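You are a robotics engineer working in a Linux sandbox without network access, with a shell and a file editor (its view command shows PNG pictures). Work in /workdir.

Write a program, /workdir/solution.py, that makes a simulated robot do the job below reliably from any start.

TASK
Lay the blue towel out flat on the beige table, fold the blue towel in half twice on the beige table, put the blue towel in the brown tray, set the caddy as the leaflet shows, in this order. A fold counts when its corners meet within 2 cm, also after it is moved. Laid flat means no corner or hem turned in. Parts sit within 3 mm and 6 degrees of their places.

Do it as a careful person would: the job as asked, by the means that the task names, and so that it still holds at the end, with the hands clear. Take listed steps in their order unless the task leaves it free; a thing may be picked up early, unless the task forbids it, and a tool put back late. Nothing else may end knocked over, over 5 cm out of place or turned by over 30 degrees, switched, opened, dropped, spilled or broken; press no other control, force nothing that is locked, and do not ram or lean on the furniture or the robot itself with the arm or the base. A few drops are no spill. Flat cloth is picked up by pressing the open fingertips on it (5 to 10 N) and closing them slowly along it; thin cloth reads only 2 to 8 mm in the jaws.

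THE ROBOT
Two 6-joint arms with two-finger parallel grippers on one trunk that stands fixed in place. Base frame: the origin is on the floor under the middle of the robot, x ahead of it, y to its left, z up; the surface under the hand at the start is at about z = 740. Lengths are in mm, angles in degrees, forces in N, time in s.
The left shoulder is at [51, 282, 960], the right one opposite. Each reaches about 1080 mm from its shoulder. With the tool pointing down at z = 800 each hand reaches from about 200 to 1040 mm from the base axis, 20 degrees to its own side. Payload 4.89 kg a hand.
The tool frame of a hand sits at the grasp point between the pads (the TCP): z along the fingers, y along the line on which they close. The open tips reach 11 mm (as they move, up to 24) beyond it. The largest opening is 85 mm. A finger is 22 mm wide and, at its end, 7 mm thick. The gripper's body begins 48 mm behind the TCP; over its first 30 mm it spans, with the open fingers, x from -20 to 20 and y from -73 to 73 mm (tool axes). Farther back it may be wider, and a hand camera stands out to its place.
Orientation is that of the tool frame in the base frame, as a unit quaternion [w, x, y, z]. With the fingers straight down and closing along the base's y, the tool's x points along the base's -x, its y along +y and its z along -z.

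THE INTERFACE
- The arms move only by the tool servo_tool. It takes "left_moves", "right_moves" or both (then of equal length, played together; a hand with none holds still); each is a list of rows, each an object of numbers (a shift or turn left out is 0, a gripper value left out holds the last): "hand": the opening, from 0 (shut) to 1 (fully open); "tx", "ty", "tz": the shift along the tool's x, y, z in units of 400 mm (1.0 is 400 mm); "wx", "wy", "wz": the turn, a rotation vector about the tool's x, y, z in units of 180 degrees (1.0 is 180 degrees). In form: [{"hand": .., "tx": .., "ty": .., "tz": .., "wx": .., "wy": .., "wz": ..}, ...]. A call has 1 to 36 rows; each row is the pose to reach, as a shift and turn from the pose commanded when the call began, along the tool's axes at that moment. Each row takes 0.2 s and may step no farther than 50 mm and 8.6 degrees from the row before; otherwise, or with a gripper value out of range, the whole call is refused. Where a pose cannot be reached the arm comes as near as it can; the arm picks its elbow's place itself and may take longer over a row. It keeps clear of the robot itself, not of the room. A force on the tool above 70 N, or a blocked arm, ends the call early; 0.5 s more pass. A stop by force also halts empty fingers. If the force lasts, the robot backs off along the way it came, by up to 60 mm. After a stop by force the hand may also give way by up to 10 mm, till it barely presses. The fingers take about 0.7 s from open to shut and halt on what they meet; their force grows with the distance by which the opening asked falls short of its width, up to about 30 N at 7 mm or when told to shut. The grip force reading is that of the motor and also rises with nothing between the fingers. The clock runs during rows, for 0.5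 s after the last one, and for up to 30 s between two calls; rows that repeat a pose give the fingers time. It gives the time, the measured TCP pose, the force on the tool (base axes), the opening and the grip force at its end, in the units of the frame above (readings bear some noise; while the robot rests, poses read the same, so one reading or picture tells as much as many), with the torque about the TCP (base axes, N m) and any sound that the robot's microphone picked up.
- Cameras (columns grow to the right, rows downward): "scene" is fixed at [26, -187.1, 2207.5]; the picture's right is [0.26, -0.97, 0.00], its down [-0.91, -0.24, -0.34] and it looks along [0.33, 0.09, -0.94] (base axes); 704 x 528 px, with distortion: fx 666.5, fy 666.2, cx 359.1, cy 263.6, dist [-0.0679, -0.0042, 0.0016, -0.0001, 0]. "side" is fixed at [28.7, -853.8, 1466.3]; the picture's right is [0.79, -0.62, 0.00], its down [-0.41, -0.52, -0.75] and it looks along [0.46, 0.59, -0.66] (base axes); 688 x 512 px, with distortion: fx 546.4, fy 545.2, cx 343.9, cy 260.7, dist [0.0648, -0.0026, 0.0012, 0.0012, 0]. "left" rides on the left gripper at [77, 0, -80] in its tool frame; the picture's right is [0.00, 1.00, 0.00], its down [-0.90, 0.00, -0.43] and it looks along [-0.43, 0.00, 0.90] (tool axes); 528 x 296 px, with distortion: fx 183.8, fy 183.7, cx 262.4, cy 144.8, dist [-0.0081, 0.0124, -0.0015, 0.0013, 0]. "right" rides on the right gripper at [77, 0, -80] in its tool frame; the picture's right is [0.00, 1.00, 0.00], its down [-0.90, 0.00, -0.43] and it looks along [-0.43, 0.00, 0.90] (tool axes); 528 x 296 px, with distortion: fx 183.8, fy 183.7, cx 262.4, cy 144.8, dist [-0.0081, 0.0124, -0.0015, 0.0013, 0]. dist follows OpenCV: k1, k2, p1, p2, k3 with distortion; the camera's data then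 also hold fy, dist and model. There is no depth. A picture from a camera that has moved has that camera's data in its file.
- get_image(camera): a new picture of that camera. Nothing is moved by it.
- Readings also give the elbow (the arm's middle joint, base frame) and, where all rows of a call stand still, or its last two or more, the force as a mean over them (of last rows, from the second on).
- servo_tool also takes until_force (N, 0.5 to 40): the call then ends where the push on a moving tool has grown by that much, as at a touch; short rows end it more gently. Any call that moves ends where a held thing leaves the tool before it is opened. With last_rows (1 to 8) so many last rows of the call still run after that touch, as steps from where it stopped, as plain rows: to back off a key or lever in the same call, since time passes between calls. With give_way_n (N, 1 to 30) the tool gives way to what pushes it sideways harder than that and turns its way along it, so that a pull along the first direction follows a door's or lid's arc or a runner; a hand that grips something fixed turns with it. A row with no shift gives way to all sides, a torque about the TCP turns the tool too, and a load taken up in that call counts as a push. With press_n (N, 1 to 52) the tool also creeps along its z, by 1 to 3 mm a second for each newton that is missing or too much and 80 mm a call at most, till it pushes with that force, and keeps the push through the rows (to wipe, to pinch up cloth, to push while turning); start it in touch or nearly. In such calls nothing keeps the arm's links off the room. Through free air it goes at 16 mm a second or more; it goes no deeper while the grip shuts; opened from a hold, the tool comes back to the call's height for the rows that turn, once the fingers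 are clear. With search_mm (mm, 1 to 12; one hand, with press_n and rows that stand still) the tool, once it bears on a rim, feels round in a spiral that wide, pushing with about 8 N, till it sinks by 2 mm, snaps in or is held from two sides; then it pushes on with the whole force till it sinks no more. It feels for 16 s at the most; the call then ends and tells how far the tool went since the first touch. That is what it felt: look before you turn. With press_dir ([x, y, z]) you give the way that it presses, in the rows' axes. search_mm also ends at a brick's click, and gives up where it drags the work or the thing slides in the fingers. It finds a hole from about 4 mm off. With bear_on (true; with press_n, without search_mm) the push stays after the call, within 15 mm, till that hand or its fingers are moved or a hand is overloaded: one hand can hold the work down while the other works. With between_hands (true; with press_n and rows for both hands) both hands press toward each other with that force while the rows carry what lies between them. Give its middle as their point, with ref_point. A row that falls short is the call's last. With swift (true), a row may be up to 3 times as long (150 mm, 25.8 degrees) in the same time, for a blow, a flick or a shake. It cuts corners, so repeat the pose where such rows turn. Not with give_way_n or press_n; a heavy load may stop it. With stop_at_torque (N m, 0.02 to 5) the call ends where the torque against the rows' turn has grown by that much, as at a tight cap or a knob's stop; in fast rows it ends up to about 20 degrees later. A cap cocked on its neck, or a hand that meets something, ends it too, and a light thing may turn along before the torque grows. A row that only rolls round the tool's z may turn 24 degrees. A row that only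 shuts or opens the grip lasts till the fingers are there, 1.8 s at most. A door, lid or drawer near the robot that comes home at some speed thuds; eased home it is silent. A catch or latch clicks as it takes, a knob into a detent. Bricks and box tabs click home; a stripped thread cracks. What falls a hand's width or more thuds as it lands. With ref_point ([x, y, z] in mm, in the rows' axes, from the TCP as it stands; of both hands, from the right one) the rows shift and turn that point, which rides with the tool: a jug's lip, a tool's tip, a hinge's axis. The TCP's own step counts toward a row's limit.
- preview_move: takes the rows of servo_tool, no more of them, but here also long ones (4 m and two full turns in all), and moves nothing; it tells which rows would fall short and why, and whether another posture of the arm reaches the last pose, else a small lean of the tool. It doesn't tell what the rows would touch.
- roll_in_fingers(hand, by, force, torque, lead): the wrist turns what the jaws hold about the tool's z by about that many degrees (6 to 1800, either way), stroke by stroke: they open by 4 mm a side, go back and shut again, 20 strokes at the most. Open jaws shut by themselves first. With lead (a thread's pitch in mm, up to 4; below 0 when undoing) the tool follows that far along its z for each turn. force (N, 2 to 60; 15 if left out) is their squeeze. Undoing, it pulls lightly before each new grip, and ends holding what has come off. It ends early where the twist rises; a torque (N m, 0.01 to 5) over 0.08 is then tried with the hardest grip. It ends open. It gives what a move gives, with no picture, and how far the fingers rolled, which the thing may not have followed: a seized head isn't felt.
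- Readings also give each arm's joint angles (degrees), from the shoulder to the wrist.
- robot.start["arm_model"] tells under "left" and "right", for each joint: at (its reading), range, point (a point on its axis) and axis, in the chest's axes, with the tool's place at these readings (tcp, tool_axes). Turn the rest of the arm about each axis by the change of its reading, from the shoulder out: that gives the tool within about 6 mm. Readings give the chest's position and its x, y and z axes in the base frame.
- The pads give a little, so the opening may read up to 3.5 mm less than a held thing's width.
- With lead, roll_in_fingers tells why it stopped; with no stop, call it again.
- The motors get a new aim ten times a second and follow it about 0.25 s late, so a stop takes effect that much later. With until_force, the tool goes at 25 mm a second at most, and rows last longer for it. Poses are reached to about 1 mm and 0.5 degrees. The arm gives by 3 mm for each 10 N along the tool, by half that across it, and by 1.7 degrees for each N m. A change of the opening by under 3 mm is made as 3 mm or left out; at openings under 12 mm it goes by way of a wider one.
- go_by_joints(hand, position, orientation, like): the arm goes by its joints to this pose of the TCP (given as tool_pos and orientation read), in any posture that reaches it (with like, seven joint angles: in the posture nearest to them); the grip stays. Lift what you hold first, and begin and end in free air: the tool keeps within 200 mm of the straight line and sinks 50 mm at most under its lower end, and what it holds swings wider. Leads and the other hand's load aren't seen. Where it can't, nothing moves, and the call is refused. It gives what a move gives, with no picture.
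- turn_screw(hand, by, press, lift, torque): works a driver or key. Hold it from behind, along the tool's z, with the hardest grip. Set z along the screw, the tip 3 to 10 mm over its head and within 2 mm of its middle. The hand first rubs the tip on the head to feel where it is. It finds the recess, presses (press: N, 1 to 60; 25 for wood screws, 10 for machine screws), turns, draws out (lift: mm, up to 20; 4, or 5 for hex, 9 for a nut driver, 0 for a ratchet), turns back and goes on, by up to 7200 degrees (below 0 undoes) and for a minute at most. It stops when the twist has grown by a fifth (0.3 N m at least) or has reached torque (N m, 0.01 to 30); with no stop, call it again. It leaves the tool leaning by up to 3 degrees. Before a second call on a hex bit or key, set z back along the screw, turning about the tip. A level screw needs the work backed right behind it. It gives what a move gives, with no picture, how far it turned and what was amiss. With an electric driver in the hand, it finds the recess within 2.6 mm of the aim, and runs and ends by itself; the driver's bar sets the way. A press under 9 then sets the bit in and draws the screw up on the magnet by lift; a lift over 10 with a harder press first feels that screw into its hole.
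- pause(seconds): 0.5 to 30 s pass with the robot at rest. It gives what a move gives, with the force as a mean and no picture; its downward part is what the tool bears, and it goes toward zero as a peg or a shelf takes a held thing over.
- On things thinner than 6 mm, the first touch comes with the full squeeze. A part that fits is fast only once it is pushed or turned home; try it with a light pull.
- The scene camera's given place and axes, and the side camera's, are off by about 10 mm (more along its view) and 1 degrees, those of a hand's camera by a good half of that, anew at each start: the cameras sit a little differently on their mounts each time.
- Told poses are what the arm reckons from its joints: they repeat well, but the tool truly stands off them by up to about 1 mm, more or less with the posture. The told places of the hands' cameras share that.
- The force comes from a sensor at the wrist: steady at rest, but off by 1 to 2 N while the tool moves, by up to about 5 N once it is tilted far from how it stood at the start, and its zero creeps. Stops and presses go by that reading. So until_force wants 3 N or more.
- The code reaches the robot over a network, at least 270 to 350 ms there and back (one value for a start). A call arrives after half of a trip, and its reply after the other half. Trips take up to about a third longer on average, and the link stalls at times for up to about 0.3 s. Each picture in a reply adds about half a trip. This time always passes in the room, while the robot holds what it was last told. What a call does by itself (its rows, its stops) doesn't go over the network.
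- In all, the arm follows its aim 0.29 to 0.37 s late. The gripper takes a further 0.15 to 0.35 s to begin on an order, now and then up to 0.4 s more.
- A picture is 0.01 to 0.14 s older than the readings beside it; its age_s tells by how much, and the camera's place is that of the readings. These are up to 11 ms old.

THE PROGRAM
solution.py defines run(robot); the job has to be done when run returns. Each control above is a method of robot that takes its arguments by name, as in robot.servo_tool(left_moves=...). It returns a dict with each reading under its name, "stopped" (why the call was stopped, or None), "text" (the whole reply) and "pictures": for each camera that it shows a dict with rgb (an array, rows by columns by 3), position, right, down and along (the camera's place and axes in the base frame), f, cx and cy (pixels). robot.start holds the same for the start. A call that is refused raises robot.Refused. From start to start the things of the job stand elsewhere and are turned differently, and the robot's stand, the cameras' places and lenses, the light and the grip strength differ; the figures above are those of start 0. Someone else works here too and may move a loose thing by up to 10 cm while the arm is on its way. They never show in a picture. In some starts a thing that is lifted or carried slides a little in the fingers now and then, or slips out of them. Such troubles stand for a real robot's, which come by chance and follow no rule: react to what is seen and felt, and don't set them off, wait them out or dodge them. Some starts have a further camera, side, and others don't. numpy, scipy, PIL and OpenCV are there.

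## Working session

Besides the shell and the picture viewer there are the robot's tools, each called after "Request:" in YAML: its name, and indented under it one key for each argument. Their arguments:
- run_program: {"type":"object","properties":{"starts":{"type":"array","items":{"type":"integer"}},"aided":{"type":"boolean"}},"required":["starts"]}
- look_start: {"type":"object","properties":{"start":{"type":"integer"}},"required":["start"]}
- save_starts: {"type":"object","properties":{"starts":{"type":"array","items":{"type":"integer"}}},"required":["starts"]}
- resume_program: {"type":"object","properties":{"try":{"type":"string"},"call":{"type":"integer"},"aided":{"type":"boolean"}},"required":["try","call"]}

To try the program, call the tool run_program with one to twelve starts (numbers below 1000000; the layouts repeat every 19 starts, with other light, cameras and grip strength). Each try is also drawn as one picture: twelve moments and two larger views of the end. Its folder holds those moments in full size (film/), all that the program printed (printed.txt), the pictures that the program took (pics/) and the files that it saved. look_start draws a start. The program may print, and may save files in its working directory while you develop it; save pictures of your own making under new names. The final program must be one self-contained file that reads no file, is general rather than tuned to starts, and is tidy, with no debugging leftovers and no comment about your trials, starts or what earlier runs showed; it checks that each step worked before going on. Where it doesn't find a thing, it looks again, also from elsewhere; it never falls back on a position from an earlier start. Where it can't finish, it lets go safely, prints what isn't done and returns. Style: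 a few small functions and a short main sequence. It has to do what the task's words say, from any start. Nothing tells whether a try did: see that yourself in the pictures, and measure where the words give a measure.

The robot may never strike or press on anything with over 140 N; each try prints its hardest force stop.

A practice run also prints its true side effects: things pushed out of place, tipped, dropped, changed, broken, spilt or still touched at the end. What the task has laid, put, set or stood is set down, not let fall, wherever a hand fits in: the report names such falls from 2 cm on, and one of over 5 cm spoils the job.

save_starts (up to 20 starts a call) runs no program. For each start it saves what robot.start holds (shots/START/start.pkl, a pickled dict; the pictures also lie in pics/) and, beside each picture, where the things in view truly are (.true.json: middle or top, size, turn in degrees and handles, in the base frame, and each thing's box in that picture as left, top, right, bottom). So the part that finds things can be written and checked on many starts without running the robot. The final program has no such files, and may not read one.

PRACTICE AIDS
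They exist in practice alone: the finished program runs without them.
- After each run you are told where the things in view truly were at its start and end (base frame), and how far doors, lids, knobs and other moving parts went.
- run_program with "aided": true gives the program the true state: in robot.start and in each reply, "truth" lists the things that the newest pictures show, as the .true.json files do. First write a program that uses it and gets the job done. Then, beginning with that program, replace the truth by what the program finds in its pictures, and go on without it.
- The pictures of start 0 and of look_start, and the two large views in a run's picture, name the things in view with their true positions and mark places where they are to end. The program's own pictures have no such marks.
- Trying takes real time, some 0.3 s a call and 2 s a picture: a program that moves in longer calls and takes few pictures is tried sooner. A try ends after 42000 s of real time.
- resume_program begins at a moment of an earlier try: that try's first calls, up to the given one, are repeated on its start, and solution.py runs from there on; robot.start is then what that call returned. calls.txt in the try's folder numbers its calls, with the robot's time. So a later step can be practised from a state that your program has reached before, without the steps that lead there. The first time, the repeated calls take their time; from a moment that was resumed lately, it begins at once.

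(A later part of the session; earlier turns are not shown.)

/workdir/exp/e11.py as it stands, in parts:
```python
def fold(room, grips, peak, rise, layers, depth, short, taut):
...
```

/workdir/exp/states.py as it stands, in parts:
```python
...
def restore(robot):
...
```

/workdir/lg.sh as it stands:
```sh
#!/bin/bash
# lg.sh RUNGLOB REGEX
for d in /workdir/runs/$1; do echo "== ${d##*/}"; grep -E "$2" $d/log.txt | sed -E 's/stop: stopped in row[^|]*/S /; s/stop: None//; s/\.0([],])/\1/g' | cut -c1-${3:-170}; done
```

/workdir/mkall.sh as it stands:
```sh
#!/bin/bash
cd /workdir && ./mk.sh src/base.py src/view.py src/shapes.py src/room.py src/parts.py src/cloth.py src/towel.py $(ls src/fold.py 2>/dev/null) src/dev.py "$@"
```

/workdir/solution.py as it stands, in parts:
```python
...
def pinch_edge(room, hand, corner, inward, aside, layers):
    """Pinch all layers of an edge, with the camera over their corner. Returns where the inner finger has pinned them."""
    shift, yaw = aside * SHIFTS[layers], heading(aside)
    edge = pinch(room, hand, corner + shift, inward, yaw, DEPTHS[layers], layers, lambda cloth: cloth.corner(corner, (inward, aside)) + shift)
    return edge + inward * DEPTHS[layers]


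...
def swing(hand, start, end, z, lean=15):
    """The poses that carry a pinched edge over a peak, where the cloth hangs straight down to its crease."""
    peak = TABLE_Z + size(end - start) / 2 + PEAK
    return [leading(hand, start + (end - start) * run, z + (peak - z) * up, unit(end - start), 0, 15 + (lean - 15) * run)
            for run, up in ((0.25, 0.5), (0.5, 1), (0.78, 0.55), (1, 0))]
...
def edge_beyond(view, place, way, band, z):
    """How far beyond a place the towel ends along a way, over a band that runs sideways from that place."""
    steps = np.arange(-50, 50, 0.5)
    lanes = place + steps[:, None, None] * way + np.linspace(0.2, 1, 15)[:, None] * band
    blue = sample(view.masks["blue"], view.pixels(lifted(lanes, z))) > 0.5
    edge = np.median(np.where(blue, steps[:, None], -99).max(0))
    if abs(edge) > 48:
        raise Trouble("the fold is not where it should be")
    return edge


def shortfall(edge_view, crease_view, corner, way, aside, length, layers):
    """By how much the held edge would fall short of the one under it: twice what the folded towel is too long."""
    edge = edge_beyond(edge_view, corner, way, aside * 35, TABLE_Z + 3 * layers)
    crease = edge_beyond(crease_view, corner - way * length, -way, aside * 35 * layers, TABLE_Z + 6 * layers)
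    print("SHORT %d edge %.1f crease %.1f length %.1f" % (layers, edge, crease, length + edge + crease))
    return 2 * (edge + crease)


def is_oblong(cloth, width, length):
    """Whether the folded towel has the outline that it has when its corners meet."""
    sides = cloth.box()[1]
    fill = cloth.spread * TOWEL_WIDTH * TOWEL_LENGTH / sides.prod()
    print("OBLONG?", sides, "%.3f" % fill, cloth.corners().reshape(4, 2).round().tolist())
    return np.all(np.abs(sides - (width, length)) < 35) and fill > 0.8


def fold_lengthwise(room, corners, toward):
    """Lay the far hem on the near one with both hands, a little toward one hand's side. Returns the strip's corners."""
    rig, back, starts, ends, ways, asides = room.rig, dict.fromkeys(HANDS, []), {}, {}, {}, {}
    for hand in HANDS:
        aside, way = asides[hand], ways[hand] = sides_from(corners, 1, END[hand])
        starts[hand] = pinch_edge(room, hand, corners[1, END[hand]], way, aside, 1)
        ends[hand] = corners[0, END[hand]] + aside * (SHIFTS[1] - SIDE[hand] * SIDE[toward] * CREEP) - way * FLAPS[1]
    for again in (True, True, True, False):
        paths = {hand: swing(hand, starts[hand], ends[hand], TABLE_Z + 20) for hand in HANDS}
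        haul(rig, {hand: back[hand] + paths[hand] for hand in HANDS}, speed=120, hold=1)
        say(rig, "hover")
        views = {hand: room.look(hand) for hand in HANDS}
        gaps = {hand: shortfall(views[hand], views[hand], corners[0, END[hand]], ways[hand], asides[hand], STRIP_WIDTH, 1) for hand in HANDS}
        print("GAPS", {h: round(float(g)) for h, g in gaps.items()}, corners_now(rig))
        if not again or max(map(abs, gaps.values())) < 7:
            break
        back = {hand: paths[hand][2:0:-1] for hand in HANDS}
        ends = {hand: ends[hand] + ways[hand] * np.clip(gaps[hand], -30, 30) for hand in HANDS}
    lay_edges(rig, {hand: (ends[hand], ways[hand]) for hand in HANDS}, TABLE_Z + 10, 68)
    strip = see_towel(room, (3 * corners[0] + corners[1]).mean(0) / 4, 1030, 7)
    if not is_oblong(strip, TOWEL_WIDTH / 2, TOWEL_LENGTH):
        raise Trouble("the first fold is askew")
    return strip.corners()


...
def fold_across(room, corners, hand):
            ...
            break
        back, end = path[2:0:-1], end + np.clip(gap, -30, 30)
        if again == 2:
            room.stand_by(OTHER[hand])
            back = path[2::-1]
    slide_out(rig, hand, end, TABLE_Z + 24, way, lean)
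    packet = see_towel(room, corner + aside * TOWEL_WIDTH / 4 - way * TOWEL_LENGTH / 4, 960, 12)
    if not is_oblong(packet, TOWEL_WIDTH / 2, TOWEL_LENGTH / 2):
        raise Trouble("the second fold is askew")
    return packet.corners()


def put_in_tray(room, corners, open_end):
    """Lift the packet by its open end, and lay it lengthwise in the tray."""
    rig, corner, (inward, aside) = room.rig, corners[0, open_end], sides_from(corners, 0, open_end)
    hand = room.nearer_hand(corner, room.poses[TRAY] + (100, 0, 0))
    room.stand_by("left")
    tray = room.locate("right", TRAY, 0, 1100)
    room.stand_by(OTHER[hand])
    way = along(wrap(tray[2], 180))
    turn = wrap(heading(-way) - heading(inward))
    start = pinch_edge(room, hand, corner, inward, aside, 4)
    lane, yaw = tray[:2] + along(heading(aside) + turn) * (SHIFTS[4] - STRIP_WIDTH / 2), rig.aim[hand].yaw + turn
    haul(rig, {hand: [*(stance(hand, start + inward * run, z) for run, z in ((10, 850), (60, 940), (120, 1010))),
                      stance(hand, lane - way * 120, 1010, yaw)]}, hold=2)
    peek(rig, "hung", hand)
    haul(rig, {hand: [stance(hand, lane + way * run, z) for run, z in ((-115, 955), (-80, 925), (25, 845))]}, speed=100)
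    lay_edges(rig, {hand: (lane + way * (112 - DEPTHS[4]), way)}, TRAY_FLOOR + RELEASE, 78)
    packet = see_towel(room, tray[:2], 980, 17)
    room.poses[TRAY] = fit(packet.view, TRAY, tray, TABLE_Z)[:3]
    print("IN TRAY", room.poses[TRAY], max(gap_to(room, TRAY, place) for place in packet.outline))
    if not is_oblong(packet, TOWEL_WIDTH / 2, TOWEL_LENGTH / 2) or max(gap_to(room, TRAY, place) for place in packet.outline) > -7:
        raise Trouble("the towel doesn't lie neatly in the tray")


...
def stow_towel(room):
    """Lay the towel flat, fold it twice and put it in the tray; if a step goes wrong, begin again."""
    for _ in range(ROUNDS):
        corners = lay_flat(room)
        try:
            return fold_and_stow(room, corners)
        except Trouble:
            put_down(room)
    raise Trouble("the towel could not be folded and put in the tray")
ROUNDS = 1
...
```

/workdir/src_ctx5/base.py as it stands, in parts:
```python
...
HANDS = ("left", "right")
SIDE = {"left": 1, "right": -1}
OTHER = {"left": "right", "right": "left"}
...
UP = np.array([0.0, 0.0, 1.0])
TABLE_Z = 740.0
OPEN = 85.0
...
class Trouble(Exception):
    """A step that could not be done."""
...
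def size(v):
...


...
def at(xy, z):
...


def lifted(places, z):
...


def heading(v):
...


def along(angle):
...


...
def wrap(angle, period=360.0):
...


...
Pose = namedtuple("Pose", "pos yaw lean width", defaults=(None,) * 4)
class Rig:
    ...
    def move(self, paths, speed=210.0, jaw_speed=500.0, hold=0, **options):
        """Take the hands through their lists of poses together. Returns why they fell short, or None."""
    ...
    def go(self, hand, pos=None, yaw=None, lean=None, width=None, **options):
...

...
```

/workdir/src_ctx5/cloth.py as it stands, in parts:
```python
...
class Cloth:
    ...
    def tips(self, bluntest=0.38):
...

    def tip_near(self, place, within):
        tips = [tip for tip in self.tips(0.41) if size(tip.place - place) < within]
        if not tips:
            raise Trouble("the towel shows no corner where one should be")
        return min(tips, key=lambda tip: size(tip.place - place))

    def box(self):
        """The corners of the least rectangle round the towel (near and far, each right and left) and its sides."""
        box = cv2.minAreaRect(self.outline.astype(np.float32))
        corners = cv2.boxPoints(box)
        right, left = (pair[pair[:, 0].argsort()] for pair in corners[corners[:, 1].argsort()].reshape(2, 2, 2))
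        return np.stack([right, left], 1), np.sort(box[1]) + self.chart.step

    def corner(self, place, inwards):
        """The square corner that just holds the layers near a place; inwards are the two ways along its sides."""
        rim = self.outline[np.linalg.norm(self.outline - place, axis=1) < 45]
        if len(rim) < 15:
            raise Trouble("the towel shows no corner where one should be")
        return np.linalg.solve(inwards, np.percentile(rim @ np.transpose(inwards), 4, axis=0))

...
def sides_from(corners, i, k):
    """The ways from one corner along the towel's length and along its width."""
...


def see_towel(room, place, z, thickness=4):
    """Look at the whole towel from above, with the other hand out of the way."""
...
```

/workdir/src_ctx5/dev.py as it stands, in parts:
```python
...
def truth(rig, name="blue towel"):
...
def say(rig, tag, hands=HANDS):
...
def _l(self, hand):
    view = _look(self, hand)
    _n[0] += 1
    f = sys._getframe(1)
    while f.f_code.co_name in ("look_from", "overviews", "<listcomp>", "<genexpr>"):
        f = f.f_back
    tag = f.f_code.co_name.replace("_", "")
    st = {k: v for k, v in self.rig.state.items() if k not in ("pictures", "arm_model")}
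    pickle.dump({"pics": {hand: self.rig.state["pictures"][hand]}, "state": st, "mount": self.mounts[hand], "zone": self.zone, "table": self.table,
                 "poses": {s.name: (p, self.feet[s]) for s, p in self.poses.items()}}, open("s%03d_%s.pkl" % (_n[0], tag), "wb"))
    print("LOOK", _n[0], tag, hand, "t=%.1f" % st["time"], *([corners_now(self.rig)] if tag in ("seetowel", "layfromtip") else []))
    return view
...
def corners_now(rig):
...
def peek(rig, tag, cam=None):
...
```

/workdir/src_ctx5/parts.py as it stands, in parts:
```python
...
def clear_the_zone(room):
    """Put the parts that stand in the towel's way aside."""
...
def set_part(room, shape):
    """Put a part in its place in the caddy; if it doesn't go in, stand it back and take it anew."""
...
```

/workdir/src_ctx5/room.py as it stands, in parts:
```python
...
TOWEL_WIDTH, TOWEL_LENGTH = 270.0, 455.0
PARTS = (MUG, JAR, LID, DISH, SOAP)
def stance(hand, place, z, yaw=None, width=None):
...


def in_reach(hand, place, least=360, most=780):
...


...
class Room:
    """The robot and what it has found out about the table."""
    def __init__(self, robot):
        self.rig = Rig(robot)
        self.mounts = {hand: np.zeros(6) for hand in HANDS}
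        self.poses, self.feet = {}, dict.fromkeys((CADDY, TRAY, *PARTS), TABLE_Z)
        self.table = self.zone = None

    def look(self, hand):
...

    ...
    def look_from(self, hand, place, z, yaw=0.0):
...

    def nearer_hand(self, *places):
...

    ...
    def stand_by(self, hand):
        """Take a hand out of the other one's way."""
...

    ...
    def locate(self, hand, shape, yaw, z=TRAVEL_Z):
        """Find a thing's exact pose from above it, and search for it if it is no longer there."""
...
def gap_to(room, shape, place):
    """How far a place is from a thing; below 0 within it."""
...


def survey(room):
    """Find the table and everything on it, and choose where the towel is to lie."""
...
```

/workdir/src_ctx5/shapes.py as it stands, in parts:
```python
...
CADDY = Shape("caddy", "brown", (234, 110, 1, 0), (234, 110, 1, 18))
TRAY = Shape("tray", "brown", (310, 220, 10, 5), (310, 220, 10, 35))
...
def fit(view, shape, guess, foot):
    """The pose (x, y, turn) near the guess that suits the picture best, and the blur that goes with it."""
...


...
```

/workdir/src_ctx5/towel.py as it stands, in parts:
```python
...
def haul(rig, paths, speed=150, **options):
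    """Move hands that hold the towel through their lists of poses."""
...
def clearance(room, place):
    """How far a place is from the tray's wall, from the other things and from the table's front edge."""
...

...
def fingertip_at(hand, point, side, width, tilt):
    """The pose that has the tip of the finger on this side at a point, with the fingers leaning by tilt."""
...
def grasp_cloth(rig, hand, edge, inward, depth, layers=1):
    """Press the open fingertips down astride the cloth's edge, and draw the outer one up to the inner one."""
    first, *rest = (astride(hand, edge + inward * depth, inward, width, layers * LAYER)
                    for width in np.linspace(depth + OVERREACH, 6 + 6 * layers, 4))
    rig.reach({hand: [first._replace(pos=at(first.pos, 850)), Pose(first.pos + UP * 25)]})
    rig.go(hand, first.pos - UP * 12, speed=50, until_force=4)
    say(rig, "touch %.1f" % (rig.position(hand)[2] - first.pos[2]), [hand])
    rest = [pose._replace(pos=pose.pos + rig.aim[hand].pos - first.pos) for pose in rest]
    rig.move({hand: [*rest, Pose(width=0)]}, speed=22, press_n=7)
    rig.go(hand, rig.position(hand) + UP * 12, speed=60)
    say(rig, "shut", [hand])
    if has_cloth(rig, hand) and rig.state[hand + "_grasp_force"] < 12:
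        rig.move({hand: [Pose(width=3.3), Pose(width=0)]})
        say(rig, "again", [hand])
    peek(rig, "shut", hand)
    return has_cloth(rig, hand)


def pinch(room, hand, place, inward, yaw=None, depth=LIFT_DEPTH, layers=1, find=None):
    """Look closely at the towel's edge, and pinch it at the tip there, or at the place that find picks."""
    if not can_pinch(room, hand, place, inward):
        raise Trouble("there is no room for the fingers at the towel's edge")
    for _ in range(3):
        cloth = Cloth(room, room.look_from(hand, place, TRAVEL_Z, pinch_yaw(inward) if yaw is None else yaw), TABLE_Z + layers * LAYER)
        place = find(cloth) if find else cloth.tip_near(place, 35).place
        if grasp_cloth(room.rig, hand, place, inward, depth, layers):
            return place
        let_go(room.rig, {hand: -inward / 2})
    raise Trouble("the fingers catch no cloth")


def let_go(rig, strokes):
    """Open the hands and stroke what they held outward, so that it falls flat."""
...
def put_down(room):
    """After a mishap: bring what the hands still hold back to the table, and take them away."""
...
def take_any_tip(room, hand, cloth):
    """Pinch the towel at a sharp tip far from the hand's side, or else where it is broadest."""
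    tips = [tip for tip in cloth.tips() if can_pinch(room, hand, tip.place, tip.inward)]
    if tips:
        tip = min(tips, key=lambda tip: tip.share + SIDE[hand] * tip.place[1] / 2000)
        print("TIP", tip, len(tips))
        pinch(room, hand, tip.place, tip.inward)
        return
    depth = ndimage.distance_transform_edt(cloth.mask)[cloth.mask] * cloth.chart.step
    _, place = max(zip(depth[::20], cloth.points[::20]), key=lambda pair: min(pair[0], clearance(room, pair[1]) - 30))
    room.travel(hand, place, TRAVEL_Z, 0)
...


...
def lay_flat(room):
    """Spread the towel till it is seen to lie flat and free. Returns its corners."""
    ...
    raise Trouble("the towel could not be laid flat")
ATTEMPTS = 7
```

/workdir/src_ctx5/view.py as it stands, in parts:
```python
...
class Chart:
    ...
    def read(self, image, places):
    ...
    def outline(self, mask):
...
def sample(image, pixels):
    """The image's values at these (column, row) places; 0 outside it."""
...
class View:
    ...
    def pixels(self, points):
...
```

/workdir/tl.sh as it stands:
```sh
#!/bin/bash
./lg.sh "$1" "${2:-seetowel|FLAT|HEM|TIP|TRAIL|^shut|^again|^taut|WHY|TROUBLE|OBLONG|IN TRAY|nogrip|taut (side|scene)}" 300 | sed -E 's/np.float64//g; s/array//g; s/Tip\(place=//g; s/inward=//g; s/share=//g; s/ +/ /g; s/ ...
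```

View /workdir/v/a.png

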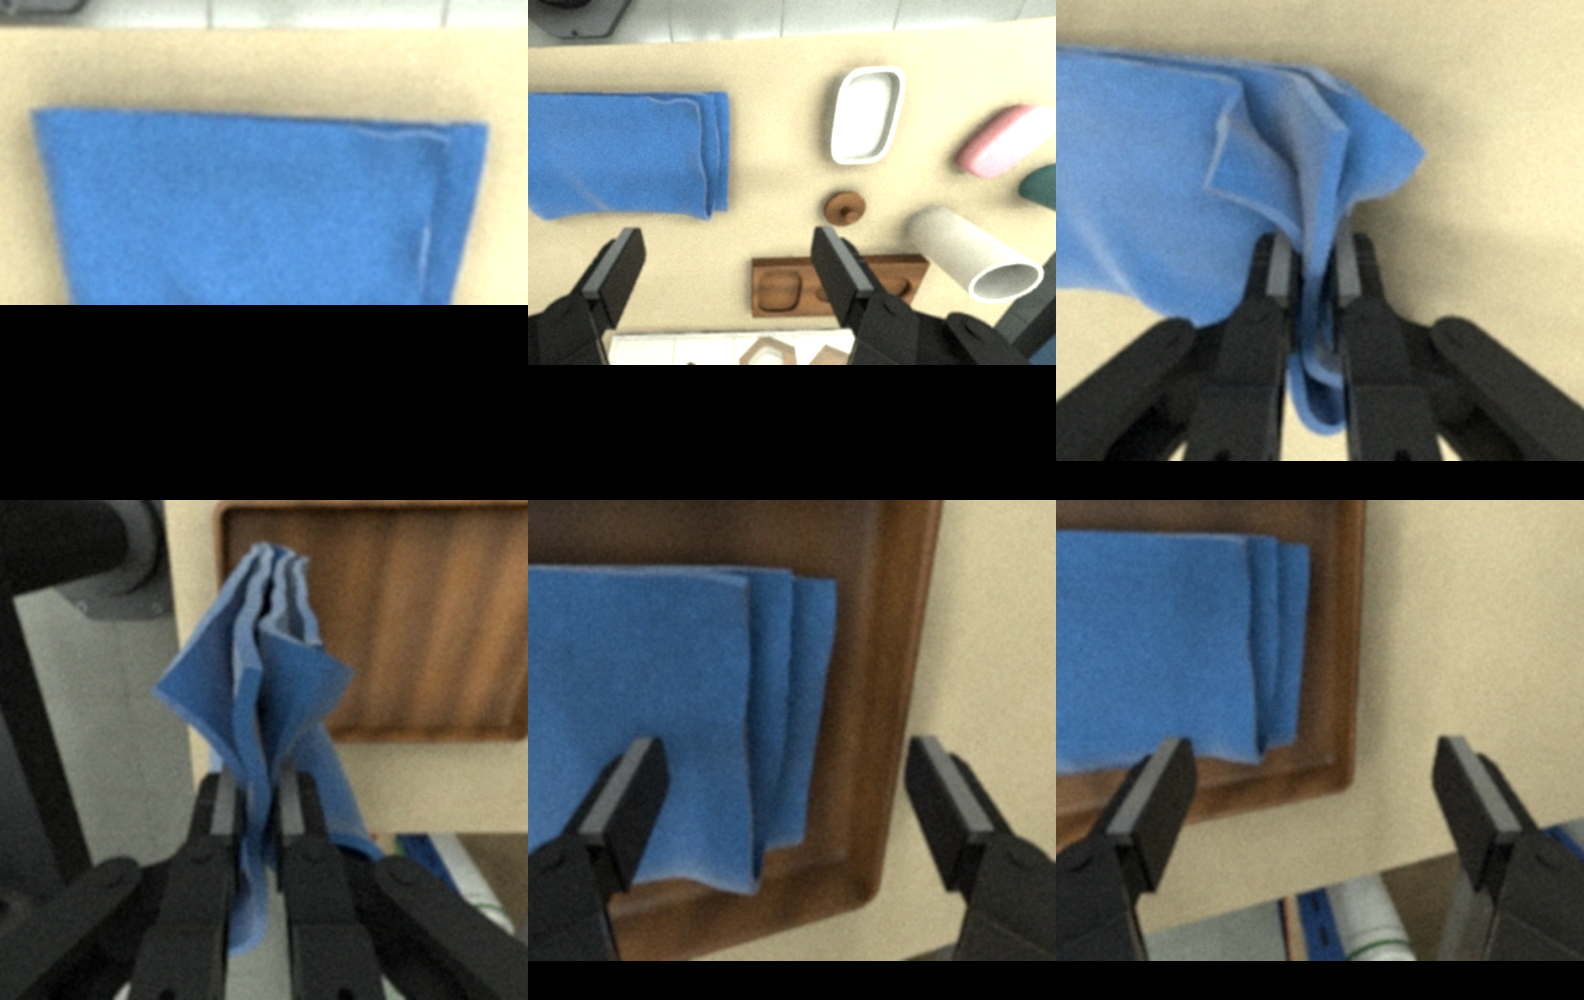

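```bash
cd /workdir && cat > src/fold.py <<'EOF'


# ---------------------------------------------------------------- folding the towel

# For an edge of so many layers: how far in it is pinched, how far from its corner, how far it then reaches beyond
# the fingertips, and how far it lies from its crease once it is turned over on the opposite edge.
Edge = namedtuple("Edge", "layers depth shift flap length")
HEM, STRIP_END, PACKET_END = Edge(1, 41, 28, 37, 139), Edge(2, 48, 47, 50, 224), Edge(4, 48, 58, 60, None)
# The second fold makes the inner layers creep out, so the first one lays its hem this far aside.
CREEP = 12.0
END = {"right": 0, "left": 1}
# A pinched edge on its way from start to end, near the corner that it is to meet; aside leads along the edge.
Turn = namedtuple("Turn", "start end corner way aside")


def pinch_edge(room, hand, corner, inward, aside, edge):
    """Pinch all layers of an edge, with the camera over their corner. Returns where the inner finger has pinned them."""
    shift = aside * edge.shift
    place = pinch(room, hand, corner + shift, inward, heading(aside), edge.depth, edge.layers,
                  lambda cloth: cloth.corner(corner, (inward, aside)) + shift)
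    return place + inward * edge.depth


def leading(hand, place, z, way, lean, width=0):
    """The pose that has the lower fingertip over a place, with the fingers leaning along their way."""
    return fingertip_at(hand, at(place, z), -way * np.sign(lean), width, way * lean)


def swing(hand, turn, z, lean):
    """The poses that carry a pinched edge over a peak, where the cloth hangs straight down to its crease."""
    stride = turn.end - turn.start
    peak = TABLE_Z + size(stride) / 2 + 5
    return [leading(hand, turn.start + stride * run, z + (peak - z) * up, turn.way, 15 + (lean - 15) * run)
            for run, up in ((0.25, 0.5), (0.5, 1), (0.78, 0.55), (1, 0))]


def lay_edges(rig, spots, z, lean):
    """Open the hands at their (place, way) with the lower finger standing still, and draw them off the edge."""
    haul(rig, {hand: [leading(hand, place, z, way, lean)] for hand, (place, way) in spots.items()}, speed=60, hold=1)
    say(rig, "low %d" % lean, spots)
    peek(rig, "low", [*spots][-1])
    rig.move({hand: [leading(hand, place, z, way, lean, w) for w in np.linspace(17, 72 if lean > 0 else 45, 7 if lean > 0 else 4)]
              for hand, (place, way) in spots.items()}, hold=2)
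    peek(rig, "opened", [*spots][-1])
    way_out = ((0, 10), (30, 18), (35, 80)) if lean > 0 else ((42, 30), (50, 90))
    rig.move({hand: [Pose(rig.aim[hand].pos + at(way * run, up)) for run, up in way_out] for hand, (_, way) in spots.items()}, speed=70)


def edge_beyond(view, place, way, band, z):
    """How far beyond a place the towel ends along a way, over a band that runs sideways from that place."""
    steps = np.arange(-55, 55, 0.5)
    lanes = place + steps[:, None, None] * way + np.linspace(0.2, 1, 15)[:, None] * band
    blue = sample(view.masks["blue"], view.pixels(lifted(lanes, z))) > 0.5
    edge = np.median(np.where(blue, steps[:, None], -99).max(0))
    if abs(edge) > 53:
        raise Trouble("the fold is not where it should be")
    return edge


def shortfall(room, hand, turn, edge):
    """Where the lower corner now lies, and by how much the held edge would miss it: twice the fold's excess length."""
    _, _, corner, way, aside = turn
    view, z = room.look(hand), TABLE_Z + 3 * edge.layers
    corner = corner + way * edge_beyond(view, corner, way, aside * 35, z)
    corner = corner - aside * edge_beyond(view, corner, -aside, -way * 20, z)
    crease = corner - way * edge.length
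    if edge is STRIP_END:
        view = room.look_from(OTHER[hand], in_reach(OTHER[hand], crease + aside * 70 - way * 260, 300, 900), 1000)
    excess = edge_beyond(view, crease, -way, aside * 35 * edge.layers, TABLE_Z + 6 * edge.layers)
    print("SHORT", edge.layers, hand, "corner", corner, "end", turn.end, "length %.1f" % (edge.length + excess), corners_now(room.rig))
    return corner, 2 * excess


def turn_over(room, turns, edge, lean, release):
    """Swing the pinched edge over, again and again till its crease lies right, and lay it down."""
    z, back = TABLE_Z + 8 + 12 * edge.layers, dict.fromkeys(turns, [])
    for again in (True, True, True, True, False):
        paths = {hand: swing(hand, turn, z, lean) for hand, turn in turns.items()}
        haul(room.rig, {hand: back[hand] + paths[hand] for hand in turns}, speed=120, hold=1)
        better = {}
        for hand, turn in turns.items():
            corner, gap = shortfall(room, hand, turn, edge)
            drift = turn.aside * ((corner - turn.corner) @ turn.aside) * (edge is STRIP_END)
            better[hand] = turn._replace(corner=corner, end=turn.end + drift + turn.way * np.clip(gap, -50, 50) * (0.45 + 0.22 * edge.layers))
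        if not again or max(size(better[hand].end - turns[hand].end) for hand in turns) < 4.6:
            break
        turns, back = better, {hand: paths[hand][2:0:-1] for hand in turns}
    lay_edges(room.rig, {hand: (turn.end, turn.way) for hand, turn in turns.items()}, TABLE_Z + 8 + 8 * edge.layers, release)


def is_oblong(cloth, width, length):
    """Whether the folded towel has the outline that it has when its corners meet."""
    print("OBLONG?", cloth.box()[1], "%.3f" % cloth.fill(), cloth.corners().reshape(4, 2).round().tolist())
    return np.all(np.abs(cloth.box()[1] - (width, length)) < 40) and cloth.fill() > 0.8


def fold_lengthwise(room, corners, toward):
    """Lay the far hem on the near one with both hands, a little toward one hand's side. Returns the strip's corners."""
    turns = {}
    for hand in HANDS:
        (aside, way), near = sides_from(corners, 1, END[hand]), corners[0, END[hand]]
        start = pinch_edge(room, hand, corners[1, END[hand]], way, aside, HEM)
        turns[hand] = Turn(start, near + aside * (HEM.shift - SIDE[hand] * SIDE[toward] * CREEP) - way * HEM.flap, near, way, aside)
    turn_over(room, turns, HEM, 15, variant("fold1", 15, -35))
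    strip = see_towel(room, (3 * corners[0] + corners[1]).mean(0) / 4, 1030, 7)
    room.hem_corner = strip.corners()[0, END[toward]]
    if not is_oblong(strip, TOWEL_WIDTH / 2, TOWEL_LENGTH):
        raise Trouble("the first fold is askew")
    return strip.corners()


def fold_across(room, corners, hand):
    """Lay the strip's other end on the one on this hand's side. Returns the packet's corners."""
    way, aside = sides_from(corners, 0, END[OTHER[hand]])
    slide = -way * np.clip(65 - min(clearance(room, place + aside * 20) for place in corners[:, END[hand]]), 0, 45)
    room.stand_by(OTHER[hand])
    start = pinch_edge(room, hand, corners[0, END[OTHER[hand]]], way, aside, STRIP_END) + slide
    haul(room.rig, {hand: [leading(hand, start, TABLE_Z + 22, way, 15)]})
    corner = corners[0, END[hand]] + slide
    lean = variant("fold2", 15, -35)
    turn_over(room, {hand: Turn(start, corner + aside * STRIP_END.shift - way * STRIP_END.flap, corner, way, aside)}, STRIP_END, lean, lean)
    packet = see_towel(room, corner + aside * TOWEL_WIDTH / 4 - way * TOWEL_LENGTH / 4, 960, 12)
    room.hem_corner = packet.corners()[0, END[hand]]
    if not is_oblong(packet, TOWEL_WIDTH / 2, TOWEL_LENGTH / 2):
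        raise Trouble("the second fold is askew")
    return packet.corners()


def put_in_tray(room, corners, open_end):
    """Lift the packet by its open end, and lay it lengthwise in the tray."""
    rig, corner, (inward, aside) = room.rig, corners[0, open_end], sides_from(corners, 0, open_end)
    room.stand_by("left")
    tray = room.locate("right", TRAY, 0, 1100)
    hand, way = room.nearer_hand(corner, tray + (100, 0, 0)), along(wrap(tray[2], 180))
    room.stand_by(OTHER[hand])
    start, turn = pinch_edge(room, hand, corner, inward, aside, PACKET_END), wrap(heading(-way) - heading(inward))
    aside = along(heading(aside) + turn)
    room.hem_corner = tray[:2] + way * 118 - aside * HEM.length / 2
    end = room.hem_corner + aside * PACKET_END.shift - way * PACKET_END.flap
    haul(rig, {hand: [*(stance(hand, start + inward * run, z) for run, z in ((10, 850), (60, 940), (120, 1010))),
                      stance(hand, end - way * 180, 1010, rig.aim[hand].yaw + turn)]}, hold=2)
    peek(rig, "hung", hand)
    haul(rig, {hand: [stance(hand, end - way * run, z) for run, z in ((175, 955), (140, 925), (35, 845))]}, speed=100)
    lay_edges(rig, {hand: (end, way)}, TABLE_Z + 38, variant("tray", 15, -30))
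    packet = see_towel(room, tray[:2] - (20, 0), 1010, 17)
    room.poses[TRAY] = fit(packet.view, TRAY, tray, TABLE_Z)[:3]
    room.look_from(room.nearer_hand(room.hem_corner), room.hem_corner + (60, 0), 880, 0)
    print("IN TRAY", room.poses[TRAY], max(gap_to(room, TRAY, place) for place in packet.outline))
    if not is_oblong(packet, TOWEL_WIDTH / 2, TOWEL_LENGTH / 2) or max(gap_to(room, TRAY, place) for place in packet.outline) > -7:
        raise Trouble("the towel doesn't lie neatly in the tray")


def fold_and_stow(room, corners):
    hand = room.nearer_hand(*corners[0])
    strip = fold_lengthwise(room, corners, hand)
    put_in_tray(room, fold_across(room, strip, hand), END[hand])


def stow_towel(room):
    """Lay the towel flat, fold it twice and put it in the tray; if a step goes wrong, begin again."""
    for _ in range(ROUNDS):
        corners = lay_flat(room)
        try:
            return fold_and_stow(room, corners)
        except Trouble:
            put_down(room)
    raise Trouble("the towel could not be folded and put in the tray")
ROUNDS = 1
EOF
python3 - <<'EOF'
s=open('src/cloth.py').read()
s=s.replace('''    def corner(self, place, inwards):''','''    def fill(self):
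        """The share of its box that the towel covers."""
        return self.spread * TOWEL_WIDTH * TOWEL_LENGTH / self.box()[1].prod()

    def corner(self, place, inwards):''')
open('src/cloth.py','w').write(s)
s=open('src/room.py').read()
s=s.replace("self.table = self.zone = None","self.table = self.zone = self.hem_corner = None")
open('src/room.py','w').write(s)
s=open('src/towel.py').read()
s=s.replace("Pose(first.pos + UP * 25)]})","Pose(first.pos + UP * 32)]})")
s=s.replace('''        let_go(room.rig, {hand: -inward / 2})
''','''        let_go(room.rig, {hand: -inward / 2})
        layers = max(layers, 1)
''')
s=s.replace('''    if tips:
        tip = min(tips, key=lambda tip: tip.share + SIDE[hand] * tip.place[1] / 2000)
''','''    if tips and room.hem_corner is not None and cloth.fill() > 0.8 and cloth.spread < 0.65:
        tip = min(tips, key=lambda tip: size(tip.place - room.hem_corner))
        print("TIP peel", tip, len(tips))
        pinch(room, hand, tip.place, tip.inward, layers=0)
        return
    if tips:
        tip = min(tips, key=lambda tip: tip.share + SIDE[hand] * tip.place[1] / 2000)
''')
open('src/towel.py','w').write(s)
s=open('src/dev.py').read()
s+='''_rng = np.random.default_rng()
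def variant(tag, *choices):
    c = FORCED.get(tag, choices[_rng.integers(len(choices))])
    print("VARIANT", tag, c)
    return c
FORCED = {}
'''
s=s.replace('if tag in ("seetowel", "layfromtip")','if tag in ("seetowel", "layfromtip", "putintray")')
open('src/dev.py','w').write(s)
EOF
cat > exp/r.py <<'EOF'


def run(robot):
    room, t = restore(robot)
    FORCED.update(fold1=-35, fold2=-35, tray=-30)
    with contextlib.suppress(Trouble):
        corners = see_towel(room, room.zone, 1120).corners()
        print("CORNERS", corners.reshape(4, 2).round().tolist())
        fold_and_stow(room, corners)
    global ATTEMPTS
    ATTEMPTS = 2
    with contextlib.suppress(Trouble):
        put_down(room)
        lay_flat(room)
EOF
./mkall.sh exp/states.py exp/r.py
```

```text
1355 /workdir/solution.py
```

Request:
resume_program:
  try: "013_start23"
  call: 148
  aided: true

```text
start 23: the program ran to its end; ended at 563 s after 121 calls; force stops 0; side effects: none; picture: runs/026_start23/film.png
truly, at the start (base frame, mm): blue towel middle [581.0, 265.0, 761.0], its own corners [[536.0, 234.0, 743.0], [657.0, 224.0, 743.0], [618.0, 439.0, 744.0], [477.0, 231.0, 759.0]], 30% lying open; beige table top [678.0, 300.0, 740.0], turned -90.0 degrees; brown tray top [518.0, -80.0, 745.0], turned -90.0 degrees; tooth mug middle [533.0, 773.0, 784.0], turned 172.0 degrees; bud jar middle [510.0, 664.0, 775.0], turned -164.0 degrees; jar lid middle [407.0, 509.0, 754.0], turned -88.0 degrees; guest soap dish middle [388.0, 605.0, 751.0], turned -89.0 degrees; pink guest soap middle [431.0, 784.0, 752.0], turned 49.0 degrees; towel tray middle [518.0, -80.0, 757.0], turned -90.0 degrees
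truly, at the end (base frame, mm): blue towel middle [589.0, 289.0, 753.0], its own corners [[546.0, 81.0, 748.0], [525.0, 103.0, 745.0], [597.0, 518.0, 743.0], [596.0, 520.0, 757.0]], 38% lying open; beige table top [678.0, 300.0, 740.0], turned -90.0 degrees; brown tray top [518.0, -80.0, 745.0], turned -90.0 degrees; tooth mug middle [533.0, 773.0, 784.0], turned 172.0 degrees; bud jar middle [476.0, 878.0, 775.0], turned -164.0 degrees; jar lid middle [500.0, 658.0, 754.0], turned -88.0 degrees; guest soap dish middle [390.0, 652.0, 751.0], turned -88.0 degrees; pink guest soap middle [423.0, 798.0, 752.0], turned 60.0 degrees; towel tray middle [518.0, -80.0, 757.0], turned -90.0 degrees; basin caddy middle [638.0, 665.0, 749.0], turned -90.0 degrees
```

```bash
cd /workdir; ./tl.sh 026_start23 "SHORT|PEEK.*(low|open)|seetowel|OBLONG|TROUBLE|WHY|^shut|^low|IN TRAY|TIP|TRAIL|^taut|HEM" 200 | head -70; python3 show.py 026_start23 left,right,side,scene opened,seetowel,putintray,shut,layfromtip,taut 4 400
```

```text
== 026_start23
LOOK 1 seetowel left t=308.4 ('(375,537,744) (642,517,757) (630,82,743) (367,81,743)', 0.98)
shut t=322.3 | l [616.3, 496.1, 777.3] w 4.8 g 26.9
shut t=335.7 | r [605.5, 110.2, 776] w 4.8 g 16.7
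SHORT 1 left corner [366.9 536.1] end [409.1 518.2] length 139.0 ('(367,537,744) (417,527,788) (409,90,766) (372,81,743)', 0.51)
SHORT 1 right corner [366.3 83.8] end [400.9 119.5] length 141.5 ('(367,537,744) (417,527,788) (409,90,766) (372,81,743)', 0.51)
low -35 t=343.5 | l [400.2, 521.3, 778] w 4.4 g 26.6 | r [387.2, 119.9, 775.3] w 4.8 g 16.3
PEEK 8 low right t=343.5 ('(368,537,744) (399,531,782) (402,90,763) (374,82,743)', 0.51)
PEEK 9 opened right t=346.2 ('(368,537,744) (396,532,792) (382,100,790) (374,82,743)', 0.51)
WHY t=348.4 the left arm fell short {'left': ([372., 522., 874.], -91, [23., -7.], [388.9, 521.8, 807.8], [-59.1, -0.7, 0, 160.1, 165.4, 66.7, -148.4], 'right': ([357., 119., 876.], 89, [35., 0.], [36
LOOK 10 seetowel left t=357.4 ('(368,537,744) (374,544,744) (359,94,751) (373,81,743)', 0.52)
OBLONG? [144. 474.] 0.93 [[362, 81], [368, 547], [504, 75], [504, 547]]
shut t=369.6 | l [408.1, 112.6, 778.3] w 7.2 g 23.4
SHORT 2 left corner [366.4 542.8] end [414.2 489.8] length 229.0 ('(366,531,744) (372,538,744) (375,523,790) (388,483,778)', 0.27)
SHORT 2 left corner [366. 543.3] end [412.8 498.7] length 229.5 ('(366,532,744) (372,539,744) (372,530,790) (386,490,779)', 0.27)
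SHORT 2 left corner [366. 546.3] end [412.4 508.5] length 226.0 ('(366,535,744) (373,543,744) (372,540,790) (386,499,779)', 0.26)
low -35 t=406.2 | l [412.4, 522.5, 783.1] w 6.8 g 22.2
PEEK 19 low left t=406.2 ('(366,535,744) (373,543,744) (373,543,781) (386,500,770)', 0.26)
PEEK 20 opened left t=408.9 ('(366,535,744) (373,543,744) (372,541,782) (376,514,795)', 0.27)
LOOK 21 seetowel left t=417.4 ('(366,535,743) (372,544,745) (367,549,750) (375,541,771)', 0.27)
OBLONG? [143.3 238.5] 0.95 [[364, 315], [366, 549], [504, 315], [506, 549]]
shut t=437.8 | l [425.4, 523, 783.4] w 9.2 g 21.5
low -30 t=451.6 | l [587.9, -68.2, 799.2] w 8.4 g 20.6
PEEK 26 low left t=451.6 ('(600,-15,774) (601,-33,765) (614,-18,804) (574,-29,828)', 0.24)
PEEK 27 opened left t=454.2 ('(596,-14,776) (604,-34,775) (590,-10,814) (559,-14,819)', 0.24)
LOOK 28 seetowel right t=465.3 ('(614,-11,748) (624,-14,751) (626,-10,756) (622,-17,774)', 0.26)
IN TRAY [518.8 -80. 0.3] -14.32
OBLONG? [146.8 246.2] 0.92 [[384, -128], [394, 16], [627, -145], [634, -5]]
LOOK 30 seetowel left t=479.4 ('(614,-11,748) (624,-14,751) (626,-10,756) (622,-17,774)', 0.26)
TIP peel [632., -23.], [-0.8, -0.6], (0.37)) 2
shut t=496.2 | l [599.2, -40.6, 791.6] w 8.0 g 3.8
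TRAILING [368., 345.], [0.8, 0.6], (0.37)) 224.72
shut t=526.8 | r [394.7, 360.1, 781] w 7.2 g 23.1
taut 432 t=535.3 S | l [499.9, 513.5, 1059.8] w 8.4 g 4.2 | r [500.1, 81.2, 1060.1] w 7.2 g 22.5
LOOK 38 seetowel left t=550.9 ('(546,81,748) (525,103,745) (597,518,743) (596,520,757)', 0.38)
HEM [638., 53.], [-0.4, 0.9], (0.31)) [600., 523.], [ 0.4, -0.9], (0.35)) 472 0.87 False
HEM [556., 77.], [0.4, 0.9], (0.35)) [600., 523.], [ 0.4, -0.9], (0.35)) 448 0.86 False
HEM [526., 111.], [0.9, 0.4], (0.37)) [600., 523.], [ 0.4, -0.9], (0.35)) 419 0.9 False
TIP [556., 77.], [0.4, 0.9], (0.35)) 2
TROUBLE the towel shows no corner where one should be
TROUBLE the towel could not be laid flat
```

View /workdir/v/a.png

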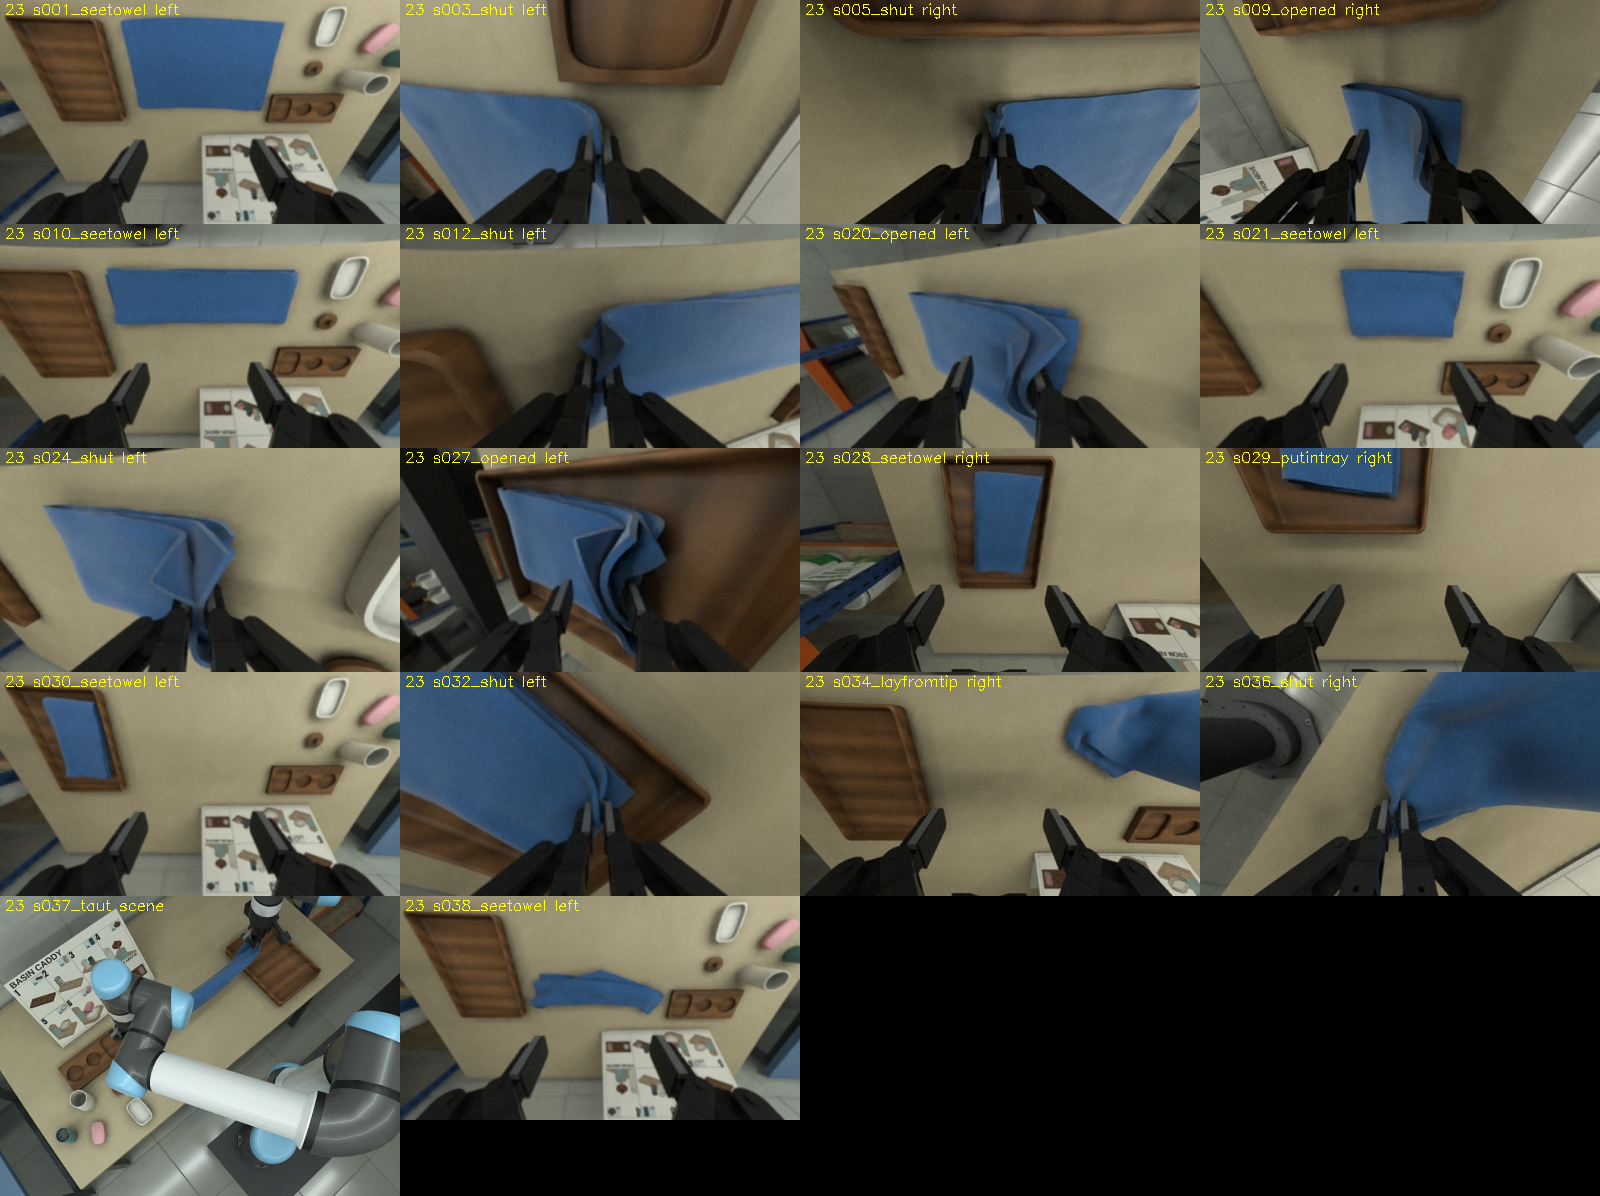

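```bash
cd /workdir
python3 - <<'EOF'
s=open('src/cloth.py').read()
a=s.index('    def tip_near('); b=s.index('    def box(')
s=s[:a]+'''    def tip_near(self, place):
        """The tip nearest to a place, or else the nearest place of the outline."""
        for places in ([tip.place for tip in self.tips(0.41)], self.outline):
            nearest = min(places, key=lambda other: size(other - place), default=place + 99)
            if size(nearest - place) < 35:
                return nearest
        raise Trouble("the towel is no longer where it was")

'''+s[b:]
open('src/cloth.py','w').write(s)
s=open('src/towel.py').read()
s=s.replace("cloth.tip_near(place, 35).place","cloth.tip_near(place)").replace("ATTEMPTS = 7","ATTEMPTS = 10")
open('src/towel.py','w').write(s)
s=open('src/fold.py').read()
s=s.replace("edge_beyond(view, corner, way, aside * 35, z)","edge_beyond(view, corner, way, aside * 22, z)")
s=s.replace('variant("fold1", 15, -35)','15').replace("tray[:2] + way * 118","tray[:2] + way * 122")
open('src/fold.py','w').write(s)
EOF
cat > exp/big.py <<'EOF'


class TimeUp(Exception):
    pass
_see = see_towel
def see_towel(room, place, z, thickness=4):
    if thickness == 4 and room.rig.state["time"] > 1000:
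        raise TimeUp
    return _see(room, place, z, thickness)


def towel_round(room):
    try:
        print("ROUND t=%.0f" % room.rig.state["time"])
        fold_and_stow(room, lay_flat(room))
        print("STOWED")
    except Trouble:
        put_down(room)


def run(robot):
    import traceback
    room = Room(robot)
    try:
        survey(room)
        print("SURVEY", room.table, room.zone)
        clear_the_zone(room)
        towel_round(room)
        with contextlib.suppress(Trouble):
            room.stand_by("right")
            room.locate("left", CADDY, 0, 940)
            for shape in PARTS:
                set_part(room, shape)
            print("PARTS DONE t=%.0f" % room.rig.state["time"])
        room.rig.go("left", width=OPEN)
        for _ in range(6):
            towel_round(room)
    except (Trouble, TimeUp):
        pass
    except Exception:
        print("CRASH", traceback.format_exc())
EOF
./mkall.sh exp/big.py; python3 - <<'EOF'
import pickle
T=pickle.load(open('/workdir/truth.pkl','rb'))
for k in range(19):
    t=T[k]; a=t['beige table']; print(k, a.get('top',a.get('centre'))[:2], end=' | ')
EOF
```

```text
1371 /workdir/solution.py
0 [628.0, -150.0] | 1 [928.0, -50.0] | 2 [628.0, -200.0] | 3 [778.0, -200.0] | 4 [678.0, 300.0] | 5 [878.0, -100.0] | 6 [878.0, -100.0] | 7 [828.0, -50.0] | 8 [578.0, -300.0] | 9 [578.0, -300.0] | 10 [678.0, -100.0] | 11 [728.0, -50.0] | 12 [928.0, -150.0] | 13 [878.0, -100.0] | 14 [578.0, -300.0] | 15 [628.0, -150.0] | 16 [628.0, -150.0] | 17 [928.0, -50.0] | 18 [628.0, 50.0] | 
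```

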